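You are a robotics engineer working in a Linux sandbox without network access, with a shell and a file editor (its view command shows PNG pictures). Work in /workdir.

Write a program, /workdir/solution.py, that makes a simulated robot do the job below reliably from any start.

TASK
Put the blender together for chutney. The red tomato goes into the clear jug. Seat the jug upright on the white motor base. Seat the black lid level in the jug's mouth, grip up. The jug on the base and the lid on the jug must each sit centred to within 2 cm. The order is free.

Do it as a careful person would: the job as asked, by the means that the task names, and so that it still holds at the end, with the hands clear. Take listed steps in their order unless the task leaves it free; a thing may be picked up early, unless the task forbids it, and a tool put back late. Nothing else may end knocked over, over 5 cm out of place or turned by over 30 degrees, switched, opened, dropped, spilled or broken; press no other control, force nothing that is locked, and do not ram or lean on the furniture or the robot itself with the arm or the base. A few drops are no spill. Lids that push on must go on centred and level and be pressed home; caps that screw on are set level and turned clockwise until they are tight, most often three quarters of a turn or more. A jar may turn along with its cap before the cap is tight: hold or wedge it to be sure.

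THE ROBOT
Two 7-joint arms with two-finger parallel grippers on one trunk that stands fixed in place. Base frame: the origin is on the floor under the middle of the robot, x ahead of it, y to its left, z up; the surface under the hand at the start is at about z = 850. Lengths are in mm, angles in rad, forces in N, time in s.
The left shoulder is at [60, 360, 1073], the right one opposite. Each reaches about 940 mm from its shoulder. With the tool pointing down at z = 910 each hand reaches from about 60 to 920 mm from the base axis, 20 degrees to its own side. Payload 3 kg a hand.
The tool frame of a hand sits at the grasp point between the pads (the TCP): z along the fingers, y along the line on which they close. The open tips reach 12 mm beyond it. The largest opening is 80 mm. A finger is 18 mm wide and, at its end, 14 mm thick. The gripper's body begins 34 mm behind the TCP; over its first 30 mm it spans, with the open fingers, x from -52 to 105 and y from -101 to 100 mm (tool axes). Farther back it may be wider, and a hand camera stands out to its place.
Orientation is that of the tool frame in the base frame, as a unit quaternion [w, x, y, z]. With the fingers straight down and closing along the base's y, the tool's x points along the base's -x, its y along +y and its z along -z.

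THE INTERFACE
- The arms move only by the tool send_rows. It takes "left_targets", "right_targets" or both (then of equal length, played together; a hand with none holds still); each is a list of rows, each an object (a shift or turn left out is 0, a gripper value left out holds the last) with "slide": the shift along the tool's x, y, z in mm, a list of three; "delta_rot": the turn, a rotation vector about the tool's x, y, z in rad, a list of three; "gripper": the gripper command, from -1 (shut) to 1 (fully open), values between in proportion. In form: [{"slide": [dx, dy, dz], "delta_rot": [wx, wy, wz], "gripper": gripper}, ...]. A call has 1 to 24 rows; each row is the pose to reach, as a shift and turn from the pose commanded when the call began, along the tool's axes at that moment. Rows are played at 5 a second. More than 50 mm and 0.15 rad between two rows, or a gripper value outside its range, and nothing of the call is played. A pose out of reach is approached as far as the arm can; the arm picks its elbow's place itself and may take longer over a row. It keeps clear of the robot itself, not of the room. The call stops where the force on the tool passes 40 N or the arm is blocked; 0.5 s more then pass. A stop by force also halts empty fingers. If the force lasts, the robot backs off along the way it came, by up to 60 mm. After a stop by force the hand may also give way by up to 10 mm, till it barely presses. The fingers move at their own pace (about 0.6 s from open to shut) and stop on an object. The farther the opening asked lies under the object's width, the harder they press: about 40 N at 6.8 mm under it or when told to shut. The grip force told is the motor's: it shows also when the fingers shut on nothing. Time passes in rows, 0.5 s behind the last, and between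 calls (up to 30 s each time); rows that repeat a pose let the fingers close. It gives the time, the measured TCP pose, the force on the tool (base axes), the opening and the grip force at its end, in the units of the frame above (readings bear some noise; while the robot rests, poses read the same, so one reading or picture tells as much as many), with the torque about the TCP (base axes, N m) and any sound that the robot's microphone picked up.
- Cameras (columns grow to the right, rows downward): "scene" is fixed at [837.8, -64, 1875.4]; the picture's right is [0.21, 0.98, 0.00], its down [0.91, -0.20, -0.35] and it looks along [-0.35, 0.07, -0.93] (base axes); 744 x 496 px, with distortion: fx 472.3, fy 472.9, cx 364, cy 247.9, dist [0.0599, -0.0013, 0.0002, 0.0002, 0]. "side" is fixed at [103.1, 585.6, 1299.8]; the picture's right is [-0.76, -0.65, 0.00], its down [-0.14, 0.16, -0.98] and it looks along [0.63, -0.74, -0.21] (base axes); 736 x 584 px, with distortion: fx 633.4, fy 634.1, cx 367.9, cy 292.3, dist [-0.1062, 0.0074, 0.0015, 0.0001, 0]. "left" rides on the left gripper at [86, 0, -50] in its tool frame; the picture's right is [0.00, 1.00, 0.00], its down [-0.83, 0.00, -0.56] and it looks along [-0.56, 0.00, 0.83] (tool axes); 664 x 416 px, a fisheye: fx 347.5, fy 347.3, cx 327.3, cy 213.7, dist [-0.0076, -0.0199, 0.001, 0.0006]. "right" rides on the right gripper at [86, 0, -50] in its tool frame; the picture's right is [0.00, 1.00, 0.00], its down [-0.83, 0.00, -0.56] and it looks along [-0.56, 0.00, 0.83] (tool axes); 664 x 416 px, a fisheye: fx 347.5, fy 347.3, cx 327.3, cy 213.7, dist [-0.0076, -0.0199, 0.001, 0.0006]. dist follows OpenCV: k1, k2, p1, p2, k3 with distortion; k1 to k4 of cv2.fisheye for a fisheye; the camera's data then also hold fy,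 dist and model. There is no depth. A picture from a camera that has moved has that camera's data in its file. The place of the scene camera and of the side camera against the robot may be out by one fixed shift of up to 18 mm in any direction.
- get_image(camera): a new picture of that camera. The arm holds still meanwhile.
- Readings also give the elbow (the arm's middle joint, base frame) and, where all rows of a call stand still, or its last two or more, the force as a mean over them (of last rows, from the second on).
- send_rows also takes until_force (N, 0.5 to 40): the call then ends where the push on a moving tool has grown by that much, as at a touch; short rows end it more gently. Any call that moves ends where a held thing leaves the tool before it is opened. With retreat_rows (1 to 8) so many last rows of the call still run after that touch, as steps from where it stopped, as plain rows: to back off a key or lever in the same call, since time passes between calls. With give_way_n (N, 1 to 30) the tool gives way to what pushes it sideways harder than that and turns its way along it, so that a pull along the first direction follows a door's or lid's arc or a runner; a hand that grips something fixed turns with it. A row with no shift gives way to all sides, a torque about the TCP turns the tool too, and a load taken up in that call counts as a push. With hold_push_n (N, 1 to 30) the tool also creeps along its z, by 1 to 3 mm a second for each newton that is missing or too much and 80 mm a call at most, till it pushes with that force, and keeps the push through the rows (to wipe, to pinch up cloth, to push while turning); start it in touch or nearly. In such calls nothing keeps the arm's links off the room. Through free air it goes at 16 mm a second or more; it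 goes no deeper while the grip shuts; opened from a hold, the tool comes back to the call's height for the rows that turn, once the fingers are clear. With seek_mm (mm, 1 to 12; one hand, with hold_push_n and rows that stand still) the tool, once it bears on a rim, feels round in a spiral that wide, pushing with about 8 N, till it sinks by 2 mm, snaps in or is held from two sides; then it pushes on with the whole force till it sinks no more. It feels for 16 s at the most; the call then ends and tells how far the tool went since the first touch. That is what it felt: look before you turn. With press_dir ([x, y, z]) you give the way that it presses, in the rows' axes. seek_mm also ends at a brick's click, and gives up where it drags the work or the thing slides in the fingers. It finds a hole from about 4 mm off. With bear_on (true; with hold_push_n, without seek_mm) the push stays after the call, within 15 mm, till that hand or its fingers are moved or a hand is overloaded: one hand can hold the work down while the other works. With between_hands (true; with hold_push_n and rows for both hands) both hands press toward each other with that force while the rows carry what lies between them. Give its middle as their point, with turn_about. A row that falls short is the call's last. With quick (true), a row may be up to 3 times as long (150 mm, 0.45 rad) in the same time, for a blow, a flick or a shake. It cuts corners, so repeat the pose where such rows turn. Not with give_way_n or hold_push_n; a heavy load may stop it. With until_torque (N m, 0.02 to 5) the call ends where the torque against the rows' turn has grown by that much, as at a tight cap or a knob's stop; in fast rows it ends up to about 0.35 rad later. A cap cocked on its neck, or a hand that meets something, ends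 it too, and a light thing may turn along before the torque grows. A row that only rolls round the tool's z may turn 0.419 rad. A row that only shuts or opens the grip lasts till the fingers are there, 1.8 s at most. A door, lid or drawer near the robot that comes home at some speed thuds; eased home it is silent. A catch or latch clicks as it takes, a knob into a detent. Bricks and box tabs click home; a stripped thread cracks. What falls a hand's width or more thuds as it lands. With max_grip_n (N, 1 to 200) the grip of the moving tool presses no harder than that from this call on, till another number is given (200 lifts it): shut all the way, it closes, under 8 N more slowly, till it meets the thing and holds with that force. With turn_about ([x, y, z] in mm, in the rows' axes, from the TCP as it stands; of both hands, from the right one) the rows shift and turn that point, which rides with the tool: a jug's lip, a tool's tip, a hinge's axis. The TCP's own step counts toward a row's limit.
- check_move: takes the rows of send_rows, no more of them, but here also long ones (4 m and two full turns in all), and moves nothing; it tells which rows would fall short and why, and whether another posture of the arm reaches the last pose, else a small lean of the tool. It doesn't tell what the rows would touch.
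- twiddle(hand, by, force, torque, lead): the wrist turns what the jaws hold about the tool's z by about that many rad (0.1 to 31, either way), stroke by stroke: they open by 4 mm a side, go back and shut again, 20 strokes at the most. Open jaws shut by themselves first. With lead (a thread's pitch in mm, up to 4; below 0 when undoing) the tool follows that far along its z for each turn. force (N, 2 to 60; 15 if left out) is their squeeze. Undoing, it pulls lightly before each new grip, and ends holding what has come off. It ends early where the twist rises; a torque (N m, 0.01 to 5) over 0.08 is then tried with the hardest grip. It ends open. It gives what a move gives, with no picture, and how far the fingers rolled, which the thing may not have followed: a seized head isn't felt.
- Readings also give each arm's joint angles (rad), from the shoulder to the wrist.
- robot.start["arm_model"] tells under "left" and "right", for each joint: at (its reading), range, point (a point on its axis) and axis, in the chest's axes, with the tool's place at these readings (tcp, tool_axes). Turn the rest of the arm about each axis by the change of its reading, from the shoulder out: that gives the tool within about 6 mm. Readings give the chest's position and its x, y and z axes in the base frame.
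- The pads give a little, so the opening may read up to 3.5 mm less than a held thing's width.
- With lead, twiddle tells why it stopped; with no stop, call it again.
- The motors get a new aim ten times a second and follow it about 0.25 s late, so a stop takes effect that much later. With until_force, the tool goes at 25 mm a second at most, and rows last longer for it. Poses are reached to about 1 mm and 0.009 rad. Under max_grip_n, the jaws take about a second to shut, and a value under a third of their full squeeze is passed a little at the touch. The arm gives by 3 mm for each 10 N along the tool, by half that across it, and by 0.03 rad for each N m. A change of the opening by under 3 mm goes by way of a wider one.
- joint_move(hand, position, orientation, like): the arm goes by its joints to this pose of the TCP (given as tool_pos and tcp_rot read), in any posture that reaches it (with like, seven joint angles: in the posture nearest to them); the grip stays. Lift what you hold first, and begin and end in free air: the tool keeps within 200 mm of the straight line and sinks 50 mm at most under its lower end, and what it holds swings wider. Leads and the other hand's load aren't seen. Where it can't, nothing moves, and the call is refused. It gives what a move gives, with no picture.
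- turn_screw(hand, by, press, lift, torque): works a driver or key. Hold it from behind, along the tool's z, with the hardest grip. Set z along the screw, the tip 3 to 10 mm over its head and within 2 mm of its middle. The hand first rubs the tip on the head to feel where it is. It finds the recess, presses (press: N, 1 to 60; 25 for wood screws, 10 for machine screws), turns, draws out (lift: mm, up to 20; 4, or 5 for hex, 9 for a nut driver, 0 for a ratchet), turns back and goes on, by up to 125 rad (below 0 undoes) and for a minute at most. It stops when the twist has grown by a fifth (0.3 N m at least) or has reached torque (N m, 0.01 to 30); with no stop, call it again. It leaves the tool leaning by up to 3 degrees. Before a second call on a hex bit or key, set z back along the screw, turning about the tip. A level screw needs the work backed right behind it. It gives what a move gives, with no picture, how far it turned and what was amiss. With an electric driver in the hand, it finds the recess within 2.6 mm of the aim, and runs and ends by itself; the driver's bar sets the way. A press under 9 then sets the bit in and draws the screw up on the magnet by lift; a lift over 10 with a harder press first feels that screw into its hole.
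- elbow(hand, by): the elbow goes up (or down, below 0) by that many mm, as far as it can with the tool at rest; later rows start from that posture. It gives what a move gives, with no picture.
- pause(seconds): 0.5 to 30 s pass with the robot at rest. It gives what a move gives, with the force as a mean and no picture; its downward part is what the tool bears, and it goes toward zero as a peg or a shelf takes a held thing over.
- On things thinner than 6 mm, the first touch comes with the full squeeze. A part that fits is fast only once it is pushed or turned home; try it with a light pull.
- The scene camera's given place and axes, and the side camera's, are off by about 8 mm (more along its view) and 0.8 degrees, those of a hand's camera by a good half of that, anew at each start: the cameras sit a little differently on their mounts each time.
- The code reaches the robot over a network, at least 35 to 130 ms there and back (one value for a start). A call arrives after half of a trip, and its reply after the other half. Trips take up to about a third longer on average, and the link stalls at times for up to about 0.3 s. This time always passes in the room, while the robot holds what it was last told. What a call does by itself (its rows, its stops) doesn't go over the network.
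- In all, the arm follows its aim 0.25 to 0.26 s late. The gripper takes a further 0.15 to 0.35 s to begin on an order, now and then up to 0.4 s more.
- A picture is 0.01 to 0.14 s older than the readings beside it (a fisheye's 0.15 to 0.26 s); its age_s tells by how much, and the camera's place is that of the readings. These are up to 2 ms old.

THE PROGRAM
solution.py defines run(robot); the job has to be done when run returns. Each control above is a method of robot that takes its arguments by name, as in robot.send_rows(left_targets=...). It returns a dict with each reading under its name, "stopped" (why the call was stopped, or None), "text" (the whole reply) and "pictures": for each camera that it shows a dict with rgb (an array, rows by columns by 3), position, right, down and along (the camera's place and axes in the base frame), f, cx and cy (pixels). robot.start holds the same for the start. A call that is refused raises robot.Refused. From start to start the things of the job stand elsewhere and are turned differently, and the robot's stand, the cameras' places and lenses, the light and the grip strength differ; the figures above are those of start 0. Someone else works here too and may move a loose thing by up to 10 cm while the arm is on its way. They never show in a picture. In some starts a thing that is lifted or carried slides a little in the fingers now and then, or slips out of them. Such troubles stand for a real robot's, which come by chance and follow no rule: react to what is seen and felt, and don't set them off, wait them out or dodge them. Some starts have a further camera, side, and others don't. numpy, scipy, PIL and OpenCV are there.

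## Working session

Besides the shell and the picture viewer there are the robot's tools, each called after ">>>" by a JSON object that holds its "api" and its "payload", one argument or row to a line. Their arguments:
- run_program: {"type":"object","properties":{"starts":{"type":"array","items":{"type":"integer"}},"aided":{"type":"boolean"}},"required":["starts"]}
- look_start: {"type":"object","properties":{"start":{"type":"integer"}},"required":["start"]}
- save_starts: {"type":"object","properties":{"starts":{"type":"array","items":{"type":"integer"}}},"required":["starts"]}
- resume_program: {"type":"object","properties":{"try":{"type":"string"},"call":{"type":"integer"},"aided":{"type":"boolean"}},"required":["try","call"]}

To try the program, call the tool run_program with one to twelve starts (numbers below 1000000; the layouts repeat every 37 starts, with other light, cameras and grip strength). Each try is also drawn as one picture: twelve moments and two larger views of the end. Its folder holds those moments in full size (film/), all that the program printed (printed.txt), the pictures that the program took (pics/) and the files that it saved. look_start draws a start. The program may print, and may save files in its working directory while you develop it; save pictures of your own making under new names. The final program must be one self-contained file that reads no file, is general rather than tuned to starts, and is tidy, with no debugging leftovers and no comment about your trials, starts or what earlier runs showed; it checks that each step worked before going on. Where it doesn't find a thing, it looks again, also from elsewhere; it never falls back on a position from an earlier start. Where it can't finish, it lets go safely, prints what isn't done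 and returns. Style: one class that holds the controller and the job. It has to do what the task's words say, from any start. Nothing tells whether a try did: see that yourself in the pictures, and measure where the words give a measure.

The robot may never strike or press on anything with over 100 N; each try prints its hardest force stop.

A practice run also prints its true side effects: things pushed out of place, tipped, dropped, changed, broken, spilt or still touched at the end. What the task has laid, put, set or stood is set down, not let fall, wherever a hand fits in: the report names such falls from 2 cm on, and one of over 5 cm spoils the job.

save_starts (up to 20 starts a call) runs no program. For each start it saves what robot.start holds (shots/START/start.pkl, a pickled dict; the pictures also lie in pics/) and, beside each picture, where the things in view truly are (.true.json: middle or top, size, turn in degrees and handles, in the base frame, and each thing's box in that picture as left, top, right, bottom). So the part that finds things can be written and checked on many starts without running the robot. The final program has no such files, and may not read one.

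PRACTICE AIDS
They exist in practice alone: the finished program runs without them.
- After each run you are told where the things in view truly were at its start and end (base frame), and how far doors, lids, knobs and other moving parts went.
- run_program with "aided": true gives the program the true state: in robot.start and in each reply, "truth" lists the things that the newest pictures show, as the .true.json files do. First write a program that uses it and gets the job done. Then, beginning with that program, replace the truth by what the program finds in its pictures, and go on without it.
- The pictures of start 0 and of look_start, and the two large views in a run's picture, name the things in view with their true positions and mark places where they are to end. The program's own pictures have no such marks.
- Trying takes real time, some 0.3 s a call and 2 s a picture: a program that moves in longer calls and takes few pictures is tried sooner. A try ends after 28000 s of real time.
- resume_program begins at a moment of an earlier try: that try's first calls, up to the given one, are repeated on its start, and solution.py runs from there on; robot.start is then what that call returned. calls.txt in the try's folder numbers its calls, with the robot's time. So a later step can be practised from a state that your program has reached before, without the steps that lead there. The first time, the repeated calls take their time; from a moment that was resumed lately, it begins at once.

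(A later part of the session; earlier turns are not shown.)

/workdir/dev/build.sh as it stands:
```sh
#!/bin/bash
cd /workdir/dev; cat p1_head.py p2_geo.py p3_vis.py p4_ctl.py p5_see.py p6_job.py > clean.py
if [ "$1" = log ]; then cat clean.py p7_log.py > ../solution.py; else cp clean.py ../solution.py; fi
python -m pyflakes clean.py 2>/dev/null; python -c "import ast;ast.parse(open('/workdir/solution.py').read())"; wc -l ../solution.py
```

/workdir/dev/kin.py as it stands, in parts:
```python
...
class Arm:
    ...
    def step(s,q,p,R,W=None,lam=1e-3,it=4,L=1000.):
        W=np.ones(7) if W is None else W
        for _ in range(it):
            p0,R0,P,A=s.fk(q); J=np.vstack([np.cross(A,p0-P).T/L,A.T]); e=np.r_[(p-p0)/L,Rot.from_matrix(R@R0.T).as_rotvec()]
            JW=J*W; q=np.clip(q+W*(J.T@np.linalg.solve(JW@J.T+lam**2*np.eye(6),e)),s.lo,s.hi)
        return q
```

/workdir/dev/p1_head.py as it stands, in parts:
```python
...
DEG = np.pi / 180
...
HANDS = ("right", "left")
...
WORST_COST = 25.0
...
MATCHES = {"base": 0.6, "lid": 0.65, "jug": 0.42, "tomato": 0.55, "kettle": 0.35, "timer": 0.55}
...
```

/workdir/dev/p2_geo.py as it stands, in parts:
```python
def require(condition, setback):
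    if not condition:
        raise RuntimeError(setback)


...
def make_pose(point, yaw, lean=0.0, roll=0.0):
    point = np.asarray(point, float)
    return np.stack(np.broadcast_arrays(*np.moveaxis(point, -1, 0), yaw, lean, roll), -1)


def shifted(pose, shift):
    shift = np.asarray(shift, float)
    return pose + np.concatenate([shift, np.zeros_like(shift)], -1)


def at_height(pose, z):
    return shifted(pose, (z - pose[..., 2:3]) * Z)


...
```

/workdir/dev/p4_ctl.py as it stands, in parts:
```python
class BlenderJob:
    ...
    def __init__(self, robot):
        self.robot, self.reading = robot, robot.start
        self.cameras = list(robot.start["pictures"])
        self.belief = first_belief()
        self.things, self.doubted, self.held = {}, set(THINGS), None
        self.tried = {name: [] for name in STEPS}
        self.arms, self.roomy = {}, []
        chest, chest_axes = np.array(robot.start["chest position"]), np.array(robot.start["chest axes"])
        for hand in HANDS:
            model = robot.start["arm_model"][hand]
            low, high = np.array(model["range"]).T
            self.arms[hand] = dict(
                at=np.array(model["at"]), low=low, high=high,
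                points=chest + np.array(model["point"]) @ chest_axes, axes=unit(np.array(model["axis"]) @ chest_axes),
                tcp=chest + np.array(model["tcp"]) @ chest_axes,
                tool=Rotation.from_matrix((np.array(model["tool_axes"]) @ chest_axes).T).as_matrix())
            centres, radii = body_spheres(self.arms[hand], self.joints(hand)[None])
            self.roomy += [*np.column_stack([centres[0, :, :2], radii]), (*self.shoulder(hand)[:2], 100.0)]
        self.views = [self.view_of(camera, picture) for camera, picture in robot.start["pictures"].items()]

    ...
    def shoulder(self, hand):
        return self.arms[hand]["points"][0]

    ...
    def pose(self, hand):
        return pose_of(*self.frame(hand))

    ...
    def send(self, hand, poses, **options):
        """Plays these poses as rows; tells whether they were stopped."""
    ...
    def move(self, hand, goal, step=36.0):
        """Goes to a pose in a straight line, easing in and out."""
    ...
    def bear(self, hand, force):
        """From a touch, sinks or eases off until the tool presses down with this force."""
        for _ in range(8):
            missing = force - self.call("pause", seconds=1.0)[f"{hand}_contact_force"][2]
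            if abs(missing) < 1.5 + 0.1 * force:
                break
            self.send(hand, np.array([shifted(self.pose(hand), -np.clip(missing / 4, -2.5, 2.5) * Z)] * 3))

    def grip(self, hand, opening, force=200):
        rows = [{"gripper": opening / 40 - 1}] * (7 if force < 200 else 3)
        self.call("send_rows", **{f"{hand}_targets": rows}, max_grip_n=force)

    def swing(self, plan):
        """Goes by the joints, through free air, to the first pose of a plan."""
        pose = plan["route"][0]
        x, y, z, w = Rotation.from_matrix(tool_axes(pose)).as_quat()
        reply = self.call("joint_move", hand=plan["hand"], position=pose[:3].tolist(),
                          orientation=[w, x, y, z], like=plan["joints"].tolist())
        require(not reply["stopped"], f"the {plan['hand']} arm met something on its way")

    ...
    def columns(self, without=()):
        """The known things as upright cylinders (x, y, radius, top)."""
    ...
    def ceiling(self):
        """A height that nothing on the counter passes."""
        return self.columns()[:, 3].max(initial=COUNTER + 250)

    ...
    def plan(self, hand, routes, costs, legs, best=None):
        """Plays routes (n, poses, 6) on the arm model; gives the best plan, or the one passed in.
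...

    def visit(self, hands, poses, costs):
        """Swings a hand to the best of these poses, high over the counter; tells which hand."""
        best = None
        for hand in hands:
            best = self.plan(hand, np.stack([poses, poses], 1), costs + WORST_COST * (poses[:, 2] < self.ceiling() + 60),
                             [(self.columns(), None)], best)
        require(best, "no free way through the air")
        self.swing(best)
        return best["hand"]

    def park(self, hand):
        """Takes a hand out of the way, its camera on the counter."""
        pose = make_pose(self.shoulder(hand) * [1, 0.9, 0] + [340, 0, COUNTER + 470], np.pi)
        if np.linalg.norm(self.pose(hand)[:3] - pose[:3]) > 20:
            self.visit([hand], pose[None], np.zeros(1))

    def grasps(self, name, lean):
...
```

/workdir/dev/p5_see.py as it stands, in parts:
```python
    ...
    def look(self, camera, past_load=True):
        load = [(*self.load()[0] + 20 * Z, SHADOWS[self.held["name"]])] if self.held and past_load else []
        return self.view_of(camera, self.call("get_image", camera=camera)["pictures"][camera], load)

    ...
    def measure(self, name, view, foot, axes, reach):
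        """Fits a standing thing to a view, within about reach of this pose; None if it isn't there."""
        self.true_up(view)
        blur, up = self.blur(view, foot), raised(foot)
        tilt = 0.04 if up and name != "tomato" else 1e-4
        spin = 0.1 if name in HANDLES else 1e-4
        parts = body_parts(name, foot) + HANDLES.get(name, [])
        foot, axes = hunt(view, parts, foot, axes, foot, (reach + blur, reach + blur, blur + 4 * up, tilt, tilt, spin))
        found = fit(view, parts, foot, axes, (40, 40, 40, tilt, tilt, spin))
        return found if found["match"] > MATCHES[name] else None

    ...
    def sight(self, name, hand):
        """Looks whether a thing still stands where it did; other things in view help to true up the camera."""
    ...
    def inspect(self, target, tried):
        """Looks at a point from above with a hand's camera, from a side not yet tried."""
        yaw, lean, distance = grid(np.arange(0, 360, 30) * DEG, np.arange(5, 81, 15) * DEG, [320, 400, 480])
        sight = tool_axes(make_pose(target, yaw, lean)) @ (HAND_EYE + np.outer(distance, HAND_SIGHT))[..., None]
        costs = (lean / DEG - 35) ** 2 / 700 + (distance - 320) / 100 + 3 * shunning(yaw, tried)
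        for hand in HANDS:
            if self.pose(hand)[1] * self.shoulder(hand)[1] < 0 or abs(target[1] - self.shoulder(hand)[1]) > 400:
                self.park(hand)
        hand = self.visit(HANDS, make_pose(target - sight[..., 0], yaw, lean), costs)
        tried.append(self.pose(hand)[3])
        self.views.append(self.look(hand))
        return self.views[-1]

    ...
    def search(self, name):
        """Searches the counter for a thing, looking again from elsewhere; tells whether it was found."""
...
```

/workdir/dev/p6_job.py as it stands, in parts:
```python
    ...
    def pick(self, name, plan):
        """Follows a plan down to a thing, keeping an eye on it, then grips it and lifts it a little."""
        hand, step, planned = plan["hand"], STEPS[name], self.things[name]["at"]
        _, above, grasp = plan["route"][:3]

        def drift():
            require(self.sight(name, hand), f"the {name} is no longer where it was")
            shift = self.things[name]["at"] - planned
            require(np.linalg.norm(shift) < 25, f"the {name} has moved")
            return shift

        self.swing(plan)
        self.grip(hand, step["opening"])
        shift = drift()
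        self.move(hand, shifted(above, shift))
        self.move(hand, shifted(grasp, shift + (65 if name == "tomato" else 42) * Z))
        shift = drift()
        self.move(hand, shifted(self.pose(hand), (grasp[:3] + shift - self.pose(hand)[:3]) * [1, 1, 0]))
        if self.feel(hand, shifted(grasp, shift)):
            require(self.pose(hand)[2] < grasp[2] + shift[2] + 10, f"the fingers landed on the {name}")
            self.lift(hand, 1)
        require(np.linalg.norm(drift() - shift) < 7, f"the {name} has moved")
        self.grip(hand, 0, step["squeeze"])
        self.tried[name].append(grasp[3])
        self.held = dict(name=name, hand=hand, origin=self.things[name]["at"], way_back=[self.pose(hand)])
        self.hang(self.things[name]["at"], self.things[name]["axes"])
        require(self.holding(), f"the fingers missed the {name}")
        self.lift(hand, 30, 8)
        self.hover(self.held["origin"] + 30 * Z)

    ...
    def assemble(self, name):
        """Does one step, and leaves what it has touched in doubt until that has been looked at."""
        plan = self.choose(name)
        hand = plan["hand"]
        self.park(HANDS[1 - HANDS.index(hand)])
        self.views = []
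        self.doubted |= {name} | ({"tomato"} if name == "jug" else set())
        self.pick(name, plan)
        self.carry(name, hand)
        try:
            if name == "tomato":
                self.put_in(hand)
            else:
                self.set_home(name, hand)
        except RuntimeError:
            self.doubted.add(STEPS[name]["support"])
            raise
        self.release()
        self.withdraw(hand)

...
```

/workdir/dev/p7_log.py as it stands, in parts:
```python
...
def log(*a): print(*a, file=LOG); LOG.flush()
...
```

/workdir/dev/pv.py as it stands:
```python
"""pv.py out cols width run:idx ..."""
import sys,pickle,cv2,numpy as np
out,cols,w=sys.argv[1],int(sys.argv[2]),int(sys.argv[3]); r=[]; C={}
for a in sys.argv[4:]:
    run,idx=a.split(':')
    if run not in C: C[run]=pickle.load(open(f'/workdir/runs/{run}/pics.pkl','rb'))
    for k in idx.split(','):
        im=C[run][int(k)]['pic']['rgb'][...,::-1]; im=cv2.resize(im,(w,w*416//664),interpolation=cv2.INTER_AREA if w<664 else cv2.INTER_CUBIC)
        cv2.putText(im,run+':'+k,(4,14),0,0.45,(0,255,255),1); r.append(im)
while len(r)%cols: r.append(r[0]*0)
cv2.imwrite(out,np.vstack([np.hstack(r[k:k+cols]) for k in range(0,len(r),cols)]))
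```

```bash
cd /workdir/dev; python - <<'E'
def sub(f,a,b):
    s=open(f).read(); assert s.count(a)==1,(f,a,s.count(a)); open(f,'w').write(s.replace(a,b))
sub('p4_ctl.py','''            if abs(missing) < 1.5 + 0.1 * force:
                break
            self.send(hand, np.array([shifted(self.pose(hand), -np.clip(missing / 4, -2.5, 2.5) * Z)] * 3))''',
'''            if abs(missing) < 2 + 0.1 * force:
                break
            self.send(hand, np.array([shifted(self.pose(hand), -np.clip(missing / 2.5, -3.5, 3.5) * Z)] * 3))''')
sub('p4_ctl.py','''    def visit(self, hands, poses, costs):
        """Swings a hand to the best of these poses, high over the counter; tells which hand."""
        best = None
        for hand in hands:
            best = self.plan(hand, np.stack([poses, poses], 1), costs + WORST_COST * (poses[:, 2] < self.ceiling() + 60),
                             [(self.columns(), None)], best)
        require(best, "no free way through the air")
        self.swing(best)
        return best["hand"]
''','''    def plan_visit(self, hands, poses, costs):
        """Plans a swing to the best of these poses that lies high over the counter."""
        best, too_low = None, poses[:, 2] < self.ceiling() + 60
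        for hand in hands:
            best = self.plan(hand, np.stack([poses] * 2, 1), costs + WORST_COST * too_low, [(self.columns(), None)], best)
        require(best, "no free way through the air")
        return best
''')
sub('p4_ctl.py','''            self.visit([hand], pose[None], np.zeros(1))
''','''            self.swing(self.plan_visit([hand], pose[None], np.zeros(1)))

    def begin(self, plan):
        """Parks the other hand and swings to the start of a plan."""
        self.park(HANDS[1 - HANDS.index(plan["hand"])])
        self.swing(plan)
''')
sub('p5_see.py','''np.arange(5, 81, 15) * DEG, [320, 400, 480])''','''np.arange(5, 81, 15) * DEG, range(320, 680, 70))''')
sub('p5_see.py','''        for hand in HANDS:
            if self.pose(hand)[1] * self.shoulder(hand)[1] < 0 or abs(target[1] - self.shoulder(hand)[1]) > 400:
                self.park(hand)
        hand = self.visit(HANDS, make_pose(target - sight[..., 0], yaw, lean), costs)
        tried.append(self.pose(hand)[3])
        self.views.append(self.look(hand))
''','''        plan = self.plan_visit(HANDS, make_pose(target - sight[..., 0], yaw, lean), costs)
        tried.append(plan["route"][0, 3])
        self.begin(plan)
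        self.views.append(self.look(plan["hand"]))
''')
sub('p5_see.py','''        return found if found["match"] > MATCHES[name] else None''','''        between_fingers = np.linalg.norm(foot - view["eye"]) < 150
        return found if found["match"] > MATCHES[name] * (0.6 if between_fingers else 1) else None''')
sub('p6_job.py','''        self.swing(plan)
        self.grip(hand, step["opening"])
''','''        self.begin(plan)
        if step["opening"] < 80:
            self.grip(hand, step["opening"])
''')
sub('p6_job.py','''        self.park(HANDS[1 - HANDS.index(hand)])
''','')
sub('p6_job.py','''        self.move(hand, shifted(self.pose(hand), (grasp[:3] + shift - self.pose(hand)[:3]) * [1, 1, 0]))
''','''        self.move(hand, at_height(shifted(grasp, shift), self.pose(hand)[2]))
''')
E
./build.sh log
cat > sm.py <<'E'
"""sm.py run-prefix: short summary of logs"""
import sys,glob,re,numpy as np
for d in sorted(sum([glob.glob(f'/workdir/runs/{a}*') for a in sys.argv[1:]],[])):
    L=open(d+'/log.txt').read().split('\n'); out=[]; ms={}; er={}
    cur=''
    for l in L:
        if l.startswith('PLAN'): cur=l.split()[1]; out.append(re.sub(r'\s+',' ',l[5:]).replace(' cost','').replace('right','R').replace('left','L').rsplit(' ',1)[0])
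        elif l.startswith('SETBACK') or l.startswith('END'): out.append(l)
        elif 'find' in l and 'False' in l: out.append('nofind:'+l.split()[1])
        elif l.startswith('  watch'):
            ms.setdefault(cur,[]).append(float(l.split()[1][1:]))
            m=re.search(r'ERR \[(.*?)\]',l)
            if m: er.setdefault(cur,[]).append(np.linalg.norm([float(v) for v in m.group(1).split()]))
        elif 'stopped' in l and 'send_F' not in l: out.append('STOP'+l[3:8]+l[l.index('stopped')+7:][:70])
    n=sum('send_F' in l and 'stopped' in l for l in L)
    print(d.split('/')[-1],'side' if 'side' in L[0] else 'noside','touches',n,{k:(min(v),round(max(er.get(k,[0])),1)) for k,v in ms.items()}); print('    ',' | '.join(out))
E
```

```text
1156 ../solution.py
```

>>> {"api": "run_program", "payload": {
  "starts": [4,2,6,7,8,9],
  "aided": true
}}

```text
start 4: the program ran to its end; ended at 217 s after 120 calls; force stops 0; side effects: none; picture: runs/017_start4/film.png
truly, at the start (base frame, mm): tomato middle [670.0, 230.0, 876.0]; blender jug top [617.0, -5.0, 872.0], turned 0.0 degrees; blender jug middle [642.0, -5.0, 953.0], turned 0.0 degrees; blender's base top [881.0, -206.0, 1000.0], turned -30.0 degrees; blender lid middle [571.0, -261.0, 869.0], turned 62.0 degrees; blender jug's rim top [617.0, -5.0, 1055.0], turned 90.0 degrees
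truly, at the end (base frame, mm): tomato middle [883.0, -202.0, 1048.0]; blender jug top [881.0, -205.0, 1022.0], turned -5.0 degrees; blender jug middle [906.0, -207.0, 1103.0], turned -5.0 degrees; blender's base top [881.0, -206.0, 1000.0], turned -30.0 degrees; blender lid middle [881.0, -202.0, 1212.0], turned 98.0 degrees; blender jug's rim top [881.0, -205.0, 1205.0], turned 85.0 degrees
truly, parts that move: kettle lid turns from 0 (shut) to 82 (open) degrees: -0 at the start, -0 to -0 on the way, -0 at the end; kitchen scale tare button slides from 0 (shut) to 2 (open) mm: -0 at the start, -0 to -0 on the way, -0 at the end; kettle switch turns from 0 (shut) to 14 (open) degrees: 0 at the start, 0 to 0 on the way, 0 at the end; timer dial turns from 0 (shut) to 355 (open) degrees: 0 at the start, 0 to 0 on the way, 0 at the end; blender speed dial turns from 0 (shut) to 120 (open) degrees: 0 at the start, 0 to 0 on the way, 0 at the end; blender drive turns from 0 (shut) to 180 (open) degrees: -6.2 at the start, -6.2 to -6.2 on the way, -6.2 at the end
The blender is put together.

start 2: the program ran to its end; ended at 200 s after 109 calls; force stops 0; side effects: none; picture: runs/017_start2/film.png
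truly, at the start (base frame, mm): tomato middle [634.0, 171.0, 876.0]; blender jug top [654.0, -16.0, 872.0], turned 0.0 degrees; blender jug middle [679.0, -16.0, 953.0], turned 0.0 degrees; blender's base top [873.0, -278.0, 1000.0], turned 82.0 degrees; blender lid middle [665.0, -254.0, 869.0], turned -20.0 degrees; blender jug's rim top [654.0, -16.0, 1055.0], turned 90.0 degrees; blender drive middle [873.0, -278.0, 996.0], turned to -0.0 degrees (shut 0.0, open 180.0); blender speed dial middle [859.0, -370.0, 935.0], turned to 0.0 degrees (shut 0.0, open 120.0); blender plug middle [1038.0, -370.0, 1160.0], turned -90.0 degrees; blender middle [873.0, -278.0, 925.0], turned -8.0 degrees
truly, at the end (base frame, mm): tomato middle [876.0, -281.0, 1048.0]; blender jug top [873.0, -278.0, 1022.0], turned -66.0 degrees; blender jug middle [883.0, -300.0, 1103.0], turned -66.0 degrees; blender's base top [873.0, -278.0, 1000.0], turned 82.0 degrees; blender lid middle [875.0, -279.0, 1212.0], turned 1.0 degrees; blender jug's rim top [873.0, -278.0, 1205.0], turned 24.0 degrees
truly, parts that move: blender drive turns from 0 (shut) to 180 (open) degrees: -0 at the start, -0 to -0 on the way, 0 at the end; blender speed dial turns from 0 (shut) to 120 (open) degrees: 0 at the start, 0 to 0 on the way, 0 at the end; kettle lid turns from 0 (shut) to 82 (open) degrees: -0 at the start, -0 to -0 on the way, -0 at the end; kitchen scale tare button slides from 0 (shut) to 2 (open) mm: -0 at the start, -0 to -0 on the way, -0 at the end; kettle switch turns from 0 (shut) to 14 (open) degrees: 0 at the start, 0 to 0 on the way, 0 at the end; timer dial turns from 0 (shut) to 355 (open) degrees: 0 at the start, 0 to 0 on the way, 0 at the end
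The blender is put together.

start 6: the program ran to its end; ended at 202 s after 110 calls; force stops 0; side effects: none; picture: runs/017_start6/film.png
truly, at the start (base frame, mm): tomato middle [687.0, 180.0, 876.0]; blender jug top [656.0, -69.0, 872.0], turned 0.0 degrees; blender jug middle [681.0, -69.0, 953.0], turned 0.0 degrees; blender's base top [848.0, -294.0, 1000.0], turned 4.0 degrees; blender lid middle [587.0, -319.0, 869.0], turned -154.0 degrees; blender jug's rim top [656.0, -69.0, 1055.0], turned 90.0 degrees
truly, at the end (base frame, mm): tomato middle [852.0, -290.0, 1048.0]; blender jug top [848.0, -293.0, 1022.0], turned -4.0 degrees; blender jug middle [873.0, -295.0, 1103.0], turned -4.0 degrees; blender's base top [848.0, -294.0, 1000.0], turned 4.0 degrees; blender lid middle [849.0, -291.0, 1212.0], turned -155.0 degrees; blender jug's rim top [848.0, -293.0, 1205.0], turned 86.0 degrees
truly, parts that move: kettle lid turns from 0 (shut) to 82 (open) degrees: -0 at the start, -0 to -0 on the way, -0 at the end; kitchen scale tare button slides from 0 (shut) to 2 (open) mm: -0 at the start, -0 to -0 on the way, -0 at the end; kettle switch turns from 0 (shut) to 14 (open) degrees: 0 at the start, 0 to 0 on the way, 0 at the end; timer dial turns from 0 (shut) to 355 (open) degrees: 0 at the start, 0 to 0 on the way, 0 at the end; blender speed dial turns from 0 (shut) to 120 (open) degrees: 0 at the start, 0 to 0 on the way, 0 at the end; blender drive turns from 0 (shut) to 180 (open) degrees: -0 at the start, -0 to -0 on the way, -0 at the end
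The blender is put together.

start 7: the program ran to its end; ended at 196 s after 109 calls; force stops 0; side effects: none; picture: runs/017_start7/film.png
truly, at the start (base frame, mm): tomato middle [550.0, 128.0, 876.0]; blender jug top [586.0, -25.0, 872.0], turned 0.0 degrees; blender jug middle [611.0, -25.0, 953.0], turned 0.0 degrees; blender's base top [817.0, -246.0, 1000.0], turned -30.0 degrees; blender lid middle [573.0, -270.0, 869.0], turned -155.0 degrees; blender jug's rim top [586.0, -25.0, 1055.0], turned 90.0 degrees; kettle lid middle [901.0, 135.0, 1065.0], turned to -0.0 degrees (shut 0.0, open 82.0); kettle switch middle [803.0, 83.0, 888.0], turned to 0.0 degrees (shut 0.0, open 14.0)
truly, at the end (base frame, mm): tomato middle [816.0, -249.0, 1048.0]; blender jug top [816.0, -246.0, 1022.0], turned -57.0 degrees; blender jug middle [830.0, -267.0, 1103.0], turned -57.0 degrees; blender's base top [817.0, -246.0, 1000.0], turned -30.0 degrees; blender lid middle [816.0, -248.0, 1212.0], turned -155.0 degrees; blender jug's rim top [816.0, -246.0, 1205.0], turned 33.0 degrees
truly, parts that move: kettle lid turns from 0 (shut) to 82 (open) degrees: -0 at the start, -0 to -0 on the way, -0 at the end; kettle switch turns from 0 (shut) to 14 (open) degrees: 0 at the start, 0 to 0 on the way, 0 at the end; kitchen scale tare button slides from 0 (shut) to 2 (open) mm: -0 at the start, -0 to -0 on the way, -0 at the end; blender speed dial turns from 0 (shut) to 120 (open) degrees: 0 at the start, 0 to 0 on the way, 0 at the end; timer dial turns from 0 (shut) to 355 (open) degrees: 0 at the start, 0 to 0 on the way, 0 at the end; blender drive turns from 0 (shut) to 180 (open) degrees: -0 at the start, -0 to -0 on the way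, -0 at the end
The blender is put together.

start 8: the program ran to its end; ended at 216 s after 124 calls; force stops 0; side effects: none; picture: runs/017_start8/film.png
truly, at the start (base frame, mm): tomato middle [638.0, 129.0, 876.0]; blender jug top [556.0, -85.0, 872.0], turned 0.0 degrees; blender jug middle [581.0, -85.0, 953.0], turned 0.0 degrees; blender's base top [813.0, -249.0, 1000.0], turned 72.0 degrees; blender lid middle [595.0, -257.0, 869.0], turned -15.0 degrees; blender jug's rim top [556.0, -85.0, 1055.0], turned 90.0 degrees; kettle lid middle [901.0, 135.0, 1065.0], turned to -0.0 degrees (shut 0.0, open 82.0)
truly, at the end (base frame, mm): tomato middle [816.0, -249.0, 1048.0]; blender jug top [813.0, -248.0, 1022.0], turned -103.0 degrees; blender jug middle [808.0, -273.0, 1103.0], turned -103.0 degrees; blender's base top [813.0, -249.0, 1000.0], turned 72.0 degrees; blender lid middle [811.0, -250.0, 1212.0], turned -19.0 degrees; blender jug's rim top [813.0, -248.0, 1205.0], turned -13.0 degrees
truly, parts that move: kettle lid turns from 0 (shut) to 82 (open) degrees: -0 at the start, -0 to -0 on the way, -0 at the end; kettle switch turns from 0 (shut) to 14 (open) degrees: 0 at the start, 0 to 0 on the way, 0 at the end; kitchen scale tare button slides from 0 (shut) to 2 (open) mm: -0 at the start, -0 to -0 on the way, -0 at the end; timer dial turns from 0 (shut) to 355 (open) degrees: 0 at the start, 0 to 0 on the way, 0 at the end; blender drive turns from 0 (shut) to 180 (open) degrees: -0 at the start, -0 to -0 on the way, -0 at the end; blender speed dial turns from 0 (shut) to 120 (open) degrees: 0 at the start, 0 to 0 on the way, 0 at the end
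Setback: the lid is no longer where it was.
The blender is put together.

start 9: the program ran to its end; ended at 248 s after 142 calls; force stops 0; side effects: none; picture: runs/017_start9/film.png
truly, at the start (base frame, mm): tomato middle [726.0, 122.0, 876.0]; blender jug top [540.0, -56.0, 872.0], turned 0.0 degrees; blender jug middle [565.0, -56.0, 953.0], turned 0.0 degrees; blender's base top [850.0, -238.0, 1000.0], turned -14.0 degrees; blender lid middle [575.0, -232.0, 869.0], turned 71.0 degrees; blender jug's rim top [540.0, -56.0, 1055.0], turned 90.0 degrees; kettle lid middle [901.0, 135.0, 1065.0], turned to -0.0 degrees (shut 0.0, open 82.0)
truly, at the end (base frame, mm): tomato middle [853.0, -240.0, 1048.0]; blender jug top [849.0, -238.0, 1022.0], turned -16.0 degrees; blender jug middle [873.0, -245.0, 1103.0], turned -16.0 degrees; blender's base top [850.0, -238.0, 1000.0], turned -14.0 degrees; blender lid middle [848.0, -241.0, 1212.0], turned 111.0 degrees; blender jug's rim top [849.0, -238.0, 1205.0], turned 74.0 degrees
truly, parts that move: kettle lid turns from 0 (shut) to 82 (open) degrees: -0 at the start, -0 to -0 on the way, -0 at the end; kettle switch turns from 0 (shut) to 14 (open) degrees: 0 at the start, 0 to 0 on the way, 0 at the end; kitchen scale tare button slides from 0 (shut) to 2 (open) mm: -0 at the start, -0 to -0 on the way, -0 at the end; timer dial turns from 0 (shut) to 355 (open) degrees: 0 at the start, 0 to 0 on the way, 0 at the end; blender speed dial turns from 0 (shut) to 120 (open) degrees: 0 at the start, 0 to 0 on the way, 0 at the end; blender drive turns from 0 (shut) to 180 (open) degrees: -0 at the start, -0 to -0 on the way, 0 at the end
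The blender is put together.
```

```bash
cd /workdir/dev; python sm.py 017 | sed 's/np.float64//g'
```

```text
017_start2 side touches 4 {'jug': (0.65, (2.0)), 'lid': (0.91, (1.1))}
     tomato L 0.2 [225. 0. -0.] -> [225. 0. -0.] | jug R 4.4 [45. 25. 2.5] -> [-15. 25. 2.5] | lid R 1.8 [345. 35. -0.] -> [365. 35. -0.] | END t 200.1 []
017_start4 side touches 4 {'jug': (0.76, (1.1)), 'lid': (0.79, (3.2))}
     tomato L 0.2 [180. 0. -0.] -> [180. 0. -0.] | jug R 1.3 [330. 25. 2.5] -> [330. 25. 2.5] | lid R 2.5 [315. 42. -0.] -> [355. 42. -0.] | END t 216.7 []
017_start6 side touches 4 {'jug': (0.74, (2.1)), 'lid': (0.94, (3.0))}
     tomato L 0.2 [195. 0. -0.] -> [195. 0. -0.] | jug R 0.6 [330. 15. 2.5] -> [330. 15. 2.5] | lid R 1.7 [345. 35. -0.] -> [345. 35. -0.] | END t 201.8 []
017_start7 side touches 4 {'jug': (0.7, (1.8)), 'lid': (0.95, (1.7))}
     tomato L 0.2 [135. 0. -0.] -> [135. 0. -0.] | jug R 0.4 [345. 0. 2.5] -> [285. 0. 2.5] | lid R 0.9 [ 0. 25. -0.] -> [ 0. 25. -0.] | END t 195.6 []
017_start8 side touches 4 {'jug': (0.43, (1.6)), 'lid': (0.92, (1.4))}
     tomato L 0.1 [195. 0. -0.] -> [195. 0. -0.] | jug R 0.5 [15. 0. 2.5] -> [-65. 0. 2.5] | lid R 0.9 [ 0. 25. -0.] -> [ 0. 25. -0.] | SETBACK the lid is no longer where it was | lid R 2.1 [315. 35. -0.] -> [315. 35. -0.] | END t 215.8 []
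017_start9 side touches 6 {'jug': (0.56, (12.2)), 'lid': (0.78, (2.4))}
     tomato L 0.2 [180. 0. -0.] -> [180. 0. -0.] | jug R 1.0 [315. 15. 2.5] -> [315. 15. 2.5] | lid R 1.8 [315. 35. -0.] -> [355. 35. -0.] | END t 247.8 []
```

```bash
cd /workdir; awk '/PLAN jug/,/PLAN lid/' runs/017_start9/log.txt | grep -v "track \(base\|lid\) right False" | cut -c1-150 | tail -62; echo; grep -A1 -B2 watch runs/017_start8/log.txt | grep "watch\|pic" | cut -c1-120 | head -20; grep "watch" runs/017_start4/log.txt | tail -7
```

```text
    #52 pic 15 right
  watch m0.78 [ 853.6 -228.3 1018.9] tilt[ 1.5 -1.1] ERR [ 0.6 -0.4 -0.1] [-1.1 -0.8]
    #53 send_ r t108 [ 794.7 -269.3 1210.8] [-64.9  15.    8.6] F[0.1, 0.0, -7.6] op5.0  
    #54 pic 16 right
  watch m0.74 [ 847.8 -239.1 1021.7] tilt[1.  0.3] ERR [ 0.4 -0.8  0.7] [-0.6 -0.3]
    #55 send_ r t110 [ 793.9 -269.4 1210. ] [-64.8  15.1  10. ] F[0.6, -0.2, -9.7] op5.0  
    #56 pic 17 right
  watch m0.57 [ 849.2 -245.2 1025. ] tilt[-1.8  0.2] ERR [-1.6 -8.1  3. ] [-2.1 -0.1]
    #57 send_ r t112 [ 800.6 -262.6 1207.2] [-64.9  14.2   8.6] F[-1.1, 0.8, -8.7] op5.0  
    #58 send_F r t114 [ 801.6 -262.2 1197.6] [-64.9  14.1   8.8] F[0.1, 0.3, -8.0] op5.0 stopped in row 7 (right hand): the force on the tool changed 
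    #59 pause r t116 [ 801.4 -262.  1197.9] [-64.9  14.    8.7] F[-0.6, 0.0, -6.1] op5.0  
    #60 send_ r t117 [ 800.6 -263.  1196.8] [-64.9  14.    8.9] F[-2.0, -0.5, -1.5] op4.9  
    #61 pause r t119 [ 800.5 -263.1 1196.7] [-64.9  13.8   8.8] F[-1.9, -1.1, -1.6] op4.7  
    #62 send_ r t120 [ 800.6 -263.1 1196.8] [-64.9  13.8   8.8] F[-2.8, -1.6, 1.2] op4.7  
    #63 pause r t122 [ 800.6 -263.1 1196.8] [-64.9  13.9   8.7] F[-4.0, -1.9, 1.2] op4.7  
    #64 pic 18 right
  watch m0.78 [ 854.7 -229.  1009. ] tilt[ 0.3 -1.2] ERR [ 0.2 -1.2  0. ] [-1.  -0.5]
    #65 pause r t124 [ 800.6 -263.1 1196.8] [-64.9  13.9   8.7] F[-4.0, -0.5, 0.5] op4.7  
    #66 send_ r t126 [ 802.  -262.3 1208.4] [-65.   13.9   8.2] F[0.5, -0.4, -8.8] op4.7  
    #67 pic 19 right
  watch m0.80 [ 853.2 -229.2 1018.9] tilt[ 1.7 -0.3] ERR [-0.1 -0.2 -0.1] [-0.1 -0.3]
    #68 send_ r t128 [ 798.6 -270.8 1208.4] [-64.8  15.    9.7] F[-1.3, -0.1, -8.1] op4.8  
    #69 pic 20 right
  watch m0.79 [ 854.9 -239.2 1020.5] tilt[0.2 0.1] ERR [ 0.  -0.1 -0.5] [-0.1 -0.2]
    #70 send_ r t130 [ 799.  -271.1 1210.7] [-64.8  15.1  10.2] F[0.3, 0.0, -8.1] op4.8  
    #71 pic 21 right
  watch m0.77 [ 857.  -238.7 1023. ] tilt[-0.3 -0.1] ERR [ 0.  -0.7 -0. ] [-0.3 -0.1]
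    #72 send_F r t133 [ 798.1 -270.3 1194.8] [-64.8  15.2  10.5] F[-1.0, -0.6, -6.1] op4.8 stopped in row 11 (right hand): the force on the tool chang
    #73 pause r t135 [ 798.6 -270.2 1195. ] [-64.8  15.2  10.4] F[0.6, -0.9, -7.5] op4.8  
    #74 send_ r t136 [ 798.  -270.4 1194.6] [-64.8  15.2  10.5] F[-2.8, -1.3, -1.9] op4.8  
    #75 pause r t138 [ 797.9 -270.4 1194.6] [-64.8  15.2  10.5] F[-3.2, -1.4, -2.2] op4.8  
    #76 send_ r t139 [ 797.  -270.4 1194. ] [-64.8  15.4  10.9] F[-4.3, -2.7, 1.3] op4.8  
    #77 pause r t140 [ 797.  -270.4 1194. ] [-64.8  15.4  10.9] F[-3.5, -2.2, 0.7] op4.7  
    #78 pic 22 right
  watch m0.77 [ 857.7 -238.  1007.3] tilt[-1.2 -0.2] ERR [ 0.3 -1.   0.3] [-0.3 -0.2]
    #79 pause r t142 [ 796.9 -270.4 1194. ] [-64.8  15.4  10.7] F[-4.7, -2.9, 1.5] op4.7  
    #80 send_ r t144 [ 798.3 -270.  1202.6] [-64.8  15.1  10.2] F[-0.3, 0.3, -8.8] op4.8  
    #81 pic 23 right
  watch m0.79 [ 856.6 -237.5 1015.2] tilt[-0.4 -0.1] ERR [-0.6 -0.5  0.2] [-0.  -0.1]
    #82 send_ r t147 [ 787.8 -270.6 1209.3] [-64.9  14.9   9.7] F[-0.6, -0.2, -8.4] op4.8  
    #83 pic 24 right
  watch m0.77 [ 844.  -238.5 1021.1] tilt[0.4 0.1] ERR [ 0.2 -0.4  0.1] [-0.2 -0.2]
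    #84 send_F r t150 [ 787.9 -270.8 1189.6] [-64.9  15.1  10.2] F[1.5, 0.8, -6.8] op4.7 stopped in row 13 (right hand): the force on the tool changed
    #85 pause r t152 [ 788.1 -270.7 1189.9] [-65.   15.1  10. ] F[1.5, 0.1, -5.5] op4.7  
    #86 send_ r t153 [ 787.6 -270.3 1187.2] [-65.1  15.3  10.2] F[2.0, -0.8, -4.9] op4.8  
    #87 pause r t155 [ 787.5 -270.2 1187.2] [-65.1  15.3  10.2] F[2.2, -1.3, -4.3] op4.8  
    #88 send_ r t156 [ 787.3 -270.2 1187.1] [-65.1  15.4  10.3] F[1.3, -2.3, 1.9] op4.8  
    #89 pause r t158 [ 787.2 -270.1 1187.1] [-65.1  15.4  10.3] F[1.3, -2.0, 2.6] op4.8  
    #90 pic 25 right
  watch m0.77 [ 849.4 -238.1 1000.7] tilt[-1.3 -0. ] ERR [-0.  -0.1 -0.3] [-0.1 -0. ]
    #91 pause r t159 [ 787.2 -270.1 1187.1] [-65.1  15.4  10.3] F[1.2, -1.8, 2.6] op4.8  
    #92 send_ r t163 [ 786.3 -271.2 1187.2] [-64.7  15.3   9.9] F[-1.2, -0.1, 0.4] op40.6  
    #93 send_ r t165 [ 788.7 -271.7 1235.2] [-64.7  15.3   9.9] F[-0.7, -0.4, -0.4] op40.6  
    #94 send_ r t168 [ 677.7 -283.9 1286.3] [-64.8  15.    9.7] F[-0.1, 0.1, -0.5] op40.6  
    #95 send_ r t169 [ 677.7 -283.8 1286.4] [-64.8  15.    9.7] F[-0.2, -0.1, -0.4] op79.6  
    #96 joint r t172 [ 801.9 -237.8 1375.3] [ 0.1 35.2 -0.1] F[-0.6, 0.6, 0.1] op79.6  
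    #97 pic 26 right
  track jug right True m0.93 [ 851.  -239.2 1000.1] tilt[-0.2  0. ] ERR [ 2.  -1.2  0.1] [-0.2  0. ]
    #98 joint r t174 [ 801.8 -237.9 1294.8] [-0.  35.2 -0.1] F[0.6, -0.5, -0.4] op79.6  
    #99 pic 27 right
  track tomato right True m1.00 [ 853.4 -241.  1025.8] tilt[-0. -0.] ERR [ 0.4 -1.   3.8] [-0. -0.]
PLAN lid right cost 1.8 [315.  35.  -0.] -> [355.  35.  -0.] 0.2s

    #40 pic 10 right
  watch m0.63 [560.8 -93.2 878.5] tilt[-1.6  2.5] ERR [ 0.7 -0.   1.4] [-1.3 -0.6]
    #42 pic 11 right
  watch m0.62 [555.6 -87.3 877.8] tilt[-0.4  0.7] ERR [0.9 0.3 0.8] [-1.1 -0.9]
    #44 pic 12 right
  watch m0.63 [554.9 -84.8 878.7] tilt[0.3 0.5] ERR [ 0.3 -0.4  0.7] [-0.9 -0.4]
    #46 pic 13 right
  watch m0.64 [556.3 -86.6 880.2] tilt[-0.4  0.4] ERR [ 0.5 -0.2  1.2] [-1.  -0.5]
    #53 pic 16 right
  watch m0.59 [ 803.  -246.3 1026.7] tilt[2.6 0.1] ERR [-1.   0.2  0.7] [-0.2  1.3]
    #55 pic 17 right
  watch m0.43 [ 812.1 -247.6 1023.1] tilt[-0.  -0.2] ERR [0.4 0.9 0.1] [-0.6  1. ]
    #60 pic 18 right
  watch m0.51 [ 812.7 -248.2 1000.8] tilt[-0.4  0. ] ERR [-0.3  0.5 -0.2] [-0.4  0.9]
    #92 pic 28 right
  watch m0.97 [ 649.1 -235.1  880.9] tilt[0.2 0.2] ERR [ 0.1 -0.1 -0.1] truetilt 0
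    #94 pic 29 right
  watch m0.97 [ 648.4 -237.9  878.3] tilt[0.4 0.4] ERR [ 0.4 -0.9 -0.7] truetilt 0
    #96 pic 30 right
  watch m0.97 [ 648.3 -236.6  880.7] tilt[-0.1 -0.3] ERR [ 1.3  0.4 -0.3] truetilt 1
  watch m0.76 [ 881.3 -205.3 1000.3] tilt[-0.6 -0.5] ERR [ 0.3 -0.3  0.3] [-0.6 -0.5]
  watch m0.97 [ 572.5 -259.8  880.4] tilt[-0.1  0.3] ERR [ 0.5  0.2 -0.6] truetilt 0
  watch m0.87 [ 881.4 -204.6 1229.3] tilt[-0.9 -0.1] ERR [ 0.4  0.4 -0.7] truetilt 0
  watch m0.86 [ 881.4 -205.3 1215.3] tilt[-4.7 -0.5] ERR [-0.6  0.7 -0.7] truetilt 1
  watch m0.85 [ 881.1 -205.3 1216.9] tilt[-1.   0.5] ERR [-1.9  0.7 -1.1] truetilt 6
  watch m0.84 [ 881.  -205.1 1214.4] tilt[-1.1 -0.5] ERR [-3.   0.9 -0.6] truetilt 7
  watch m0.79 [ 883.5 -204.  1192.1] tilt[-9.3 -0.8] ERR [ 0.5  1.  -0.9] truetilt 0
```

```bash
cd /workdir/dev; grep -B1 "watch" ../runs/017_start4/log.txt | grep -o "pic [0-9]*" | tail -6 | tr '\n' ' '; python pv.py ../viz/m.png 3 664 017_start4:24,25,26,27,28,29 017_start9:16,17,20
```

```text
pic 22 pic 23 pic 24 pic 25 pic 26 pic 27 Traceback (most recent call last):
  File "/workdir/dev/pv.py", line 8, in <module>
    im=C[run][int(k)]['pic']['rgb'][...,::-1]; im=cv2.resize(im,(w,w*416//664),interpolation=cv2.INTER_AREA if w<664 else cv2.INTER_CUBIC)
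       ~~~~~~^^^^^^^^
IndexError: list index out of range
```

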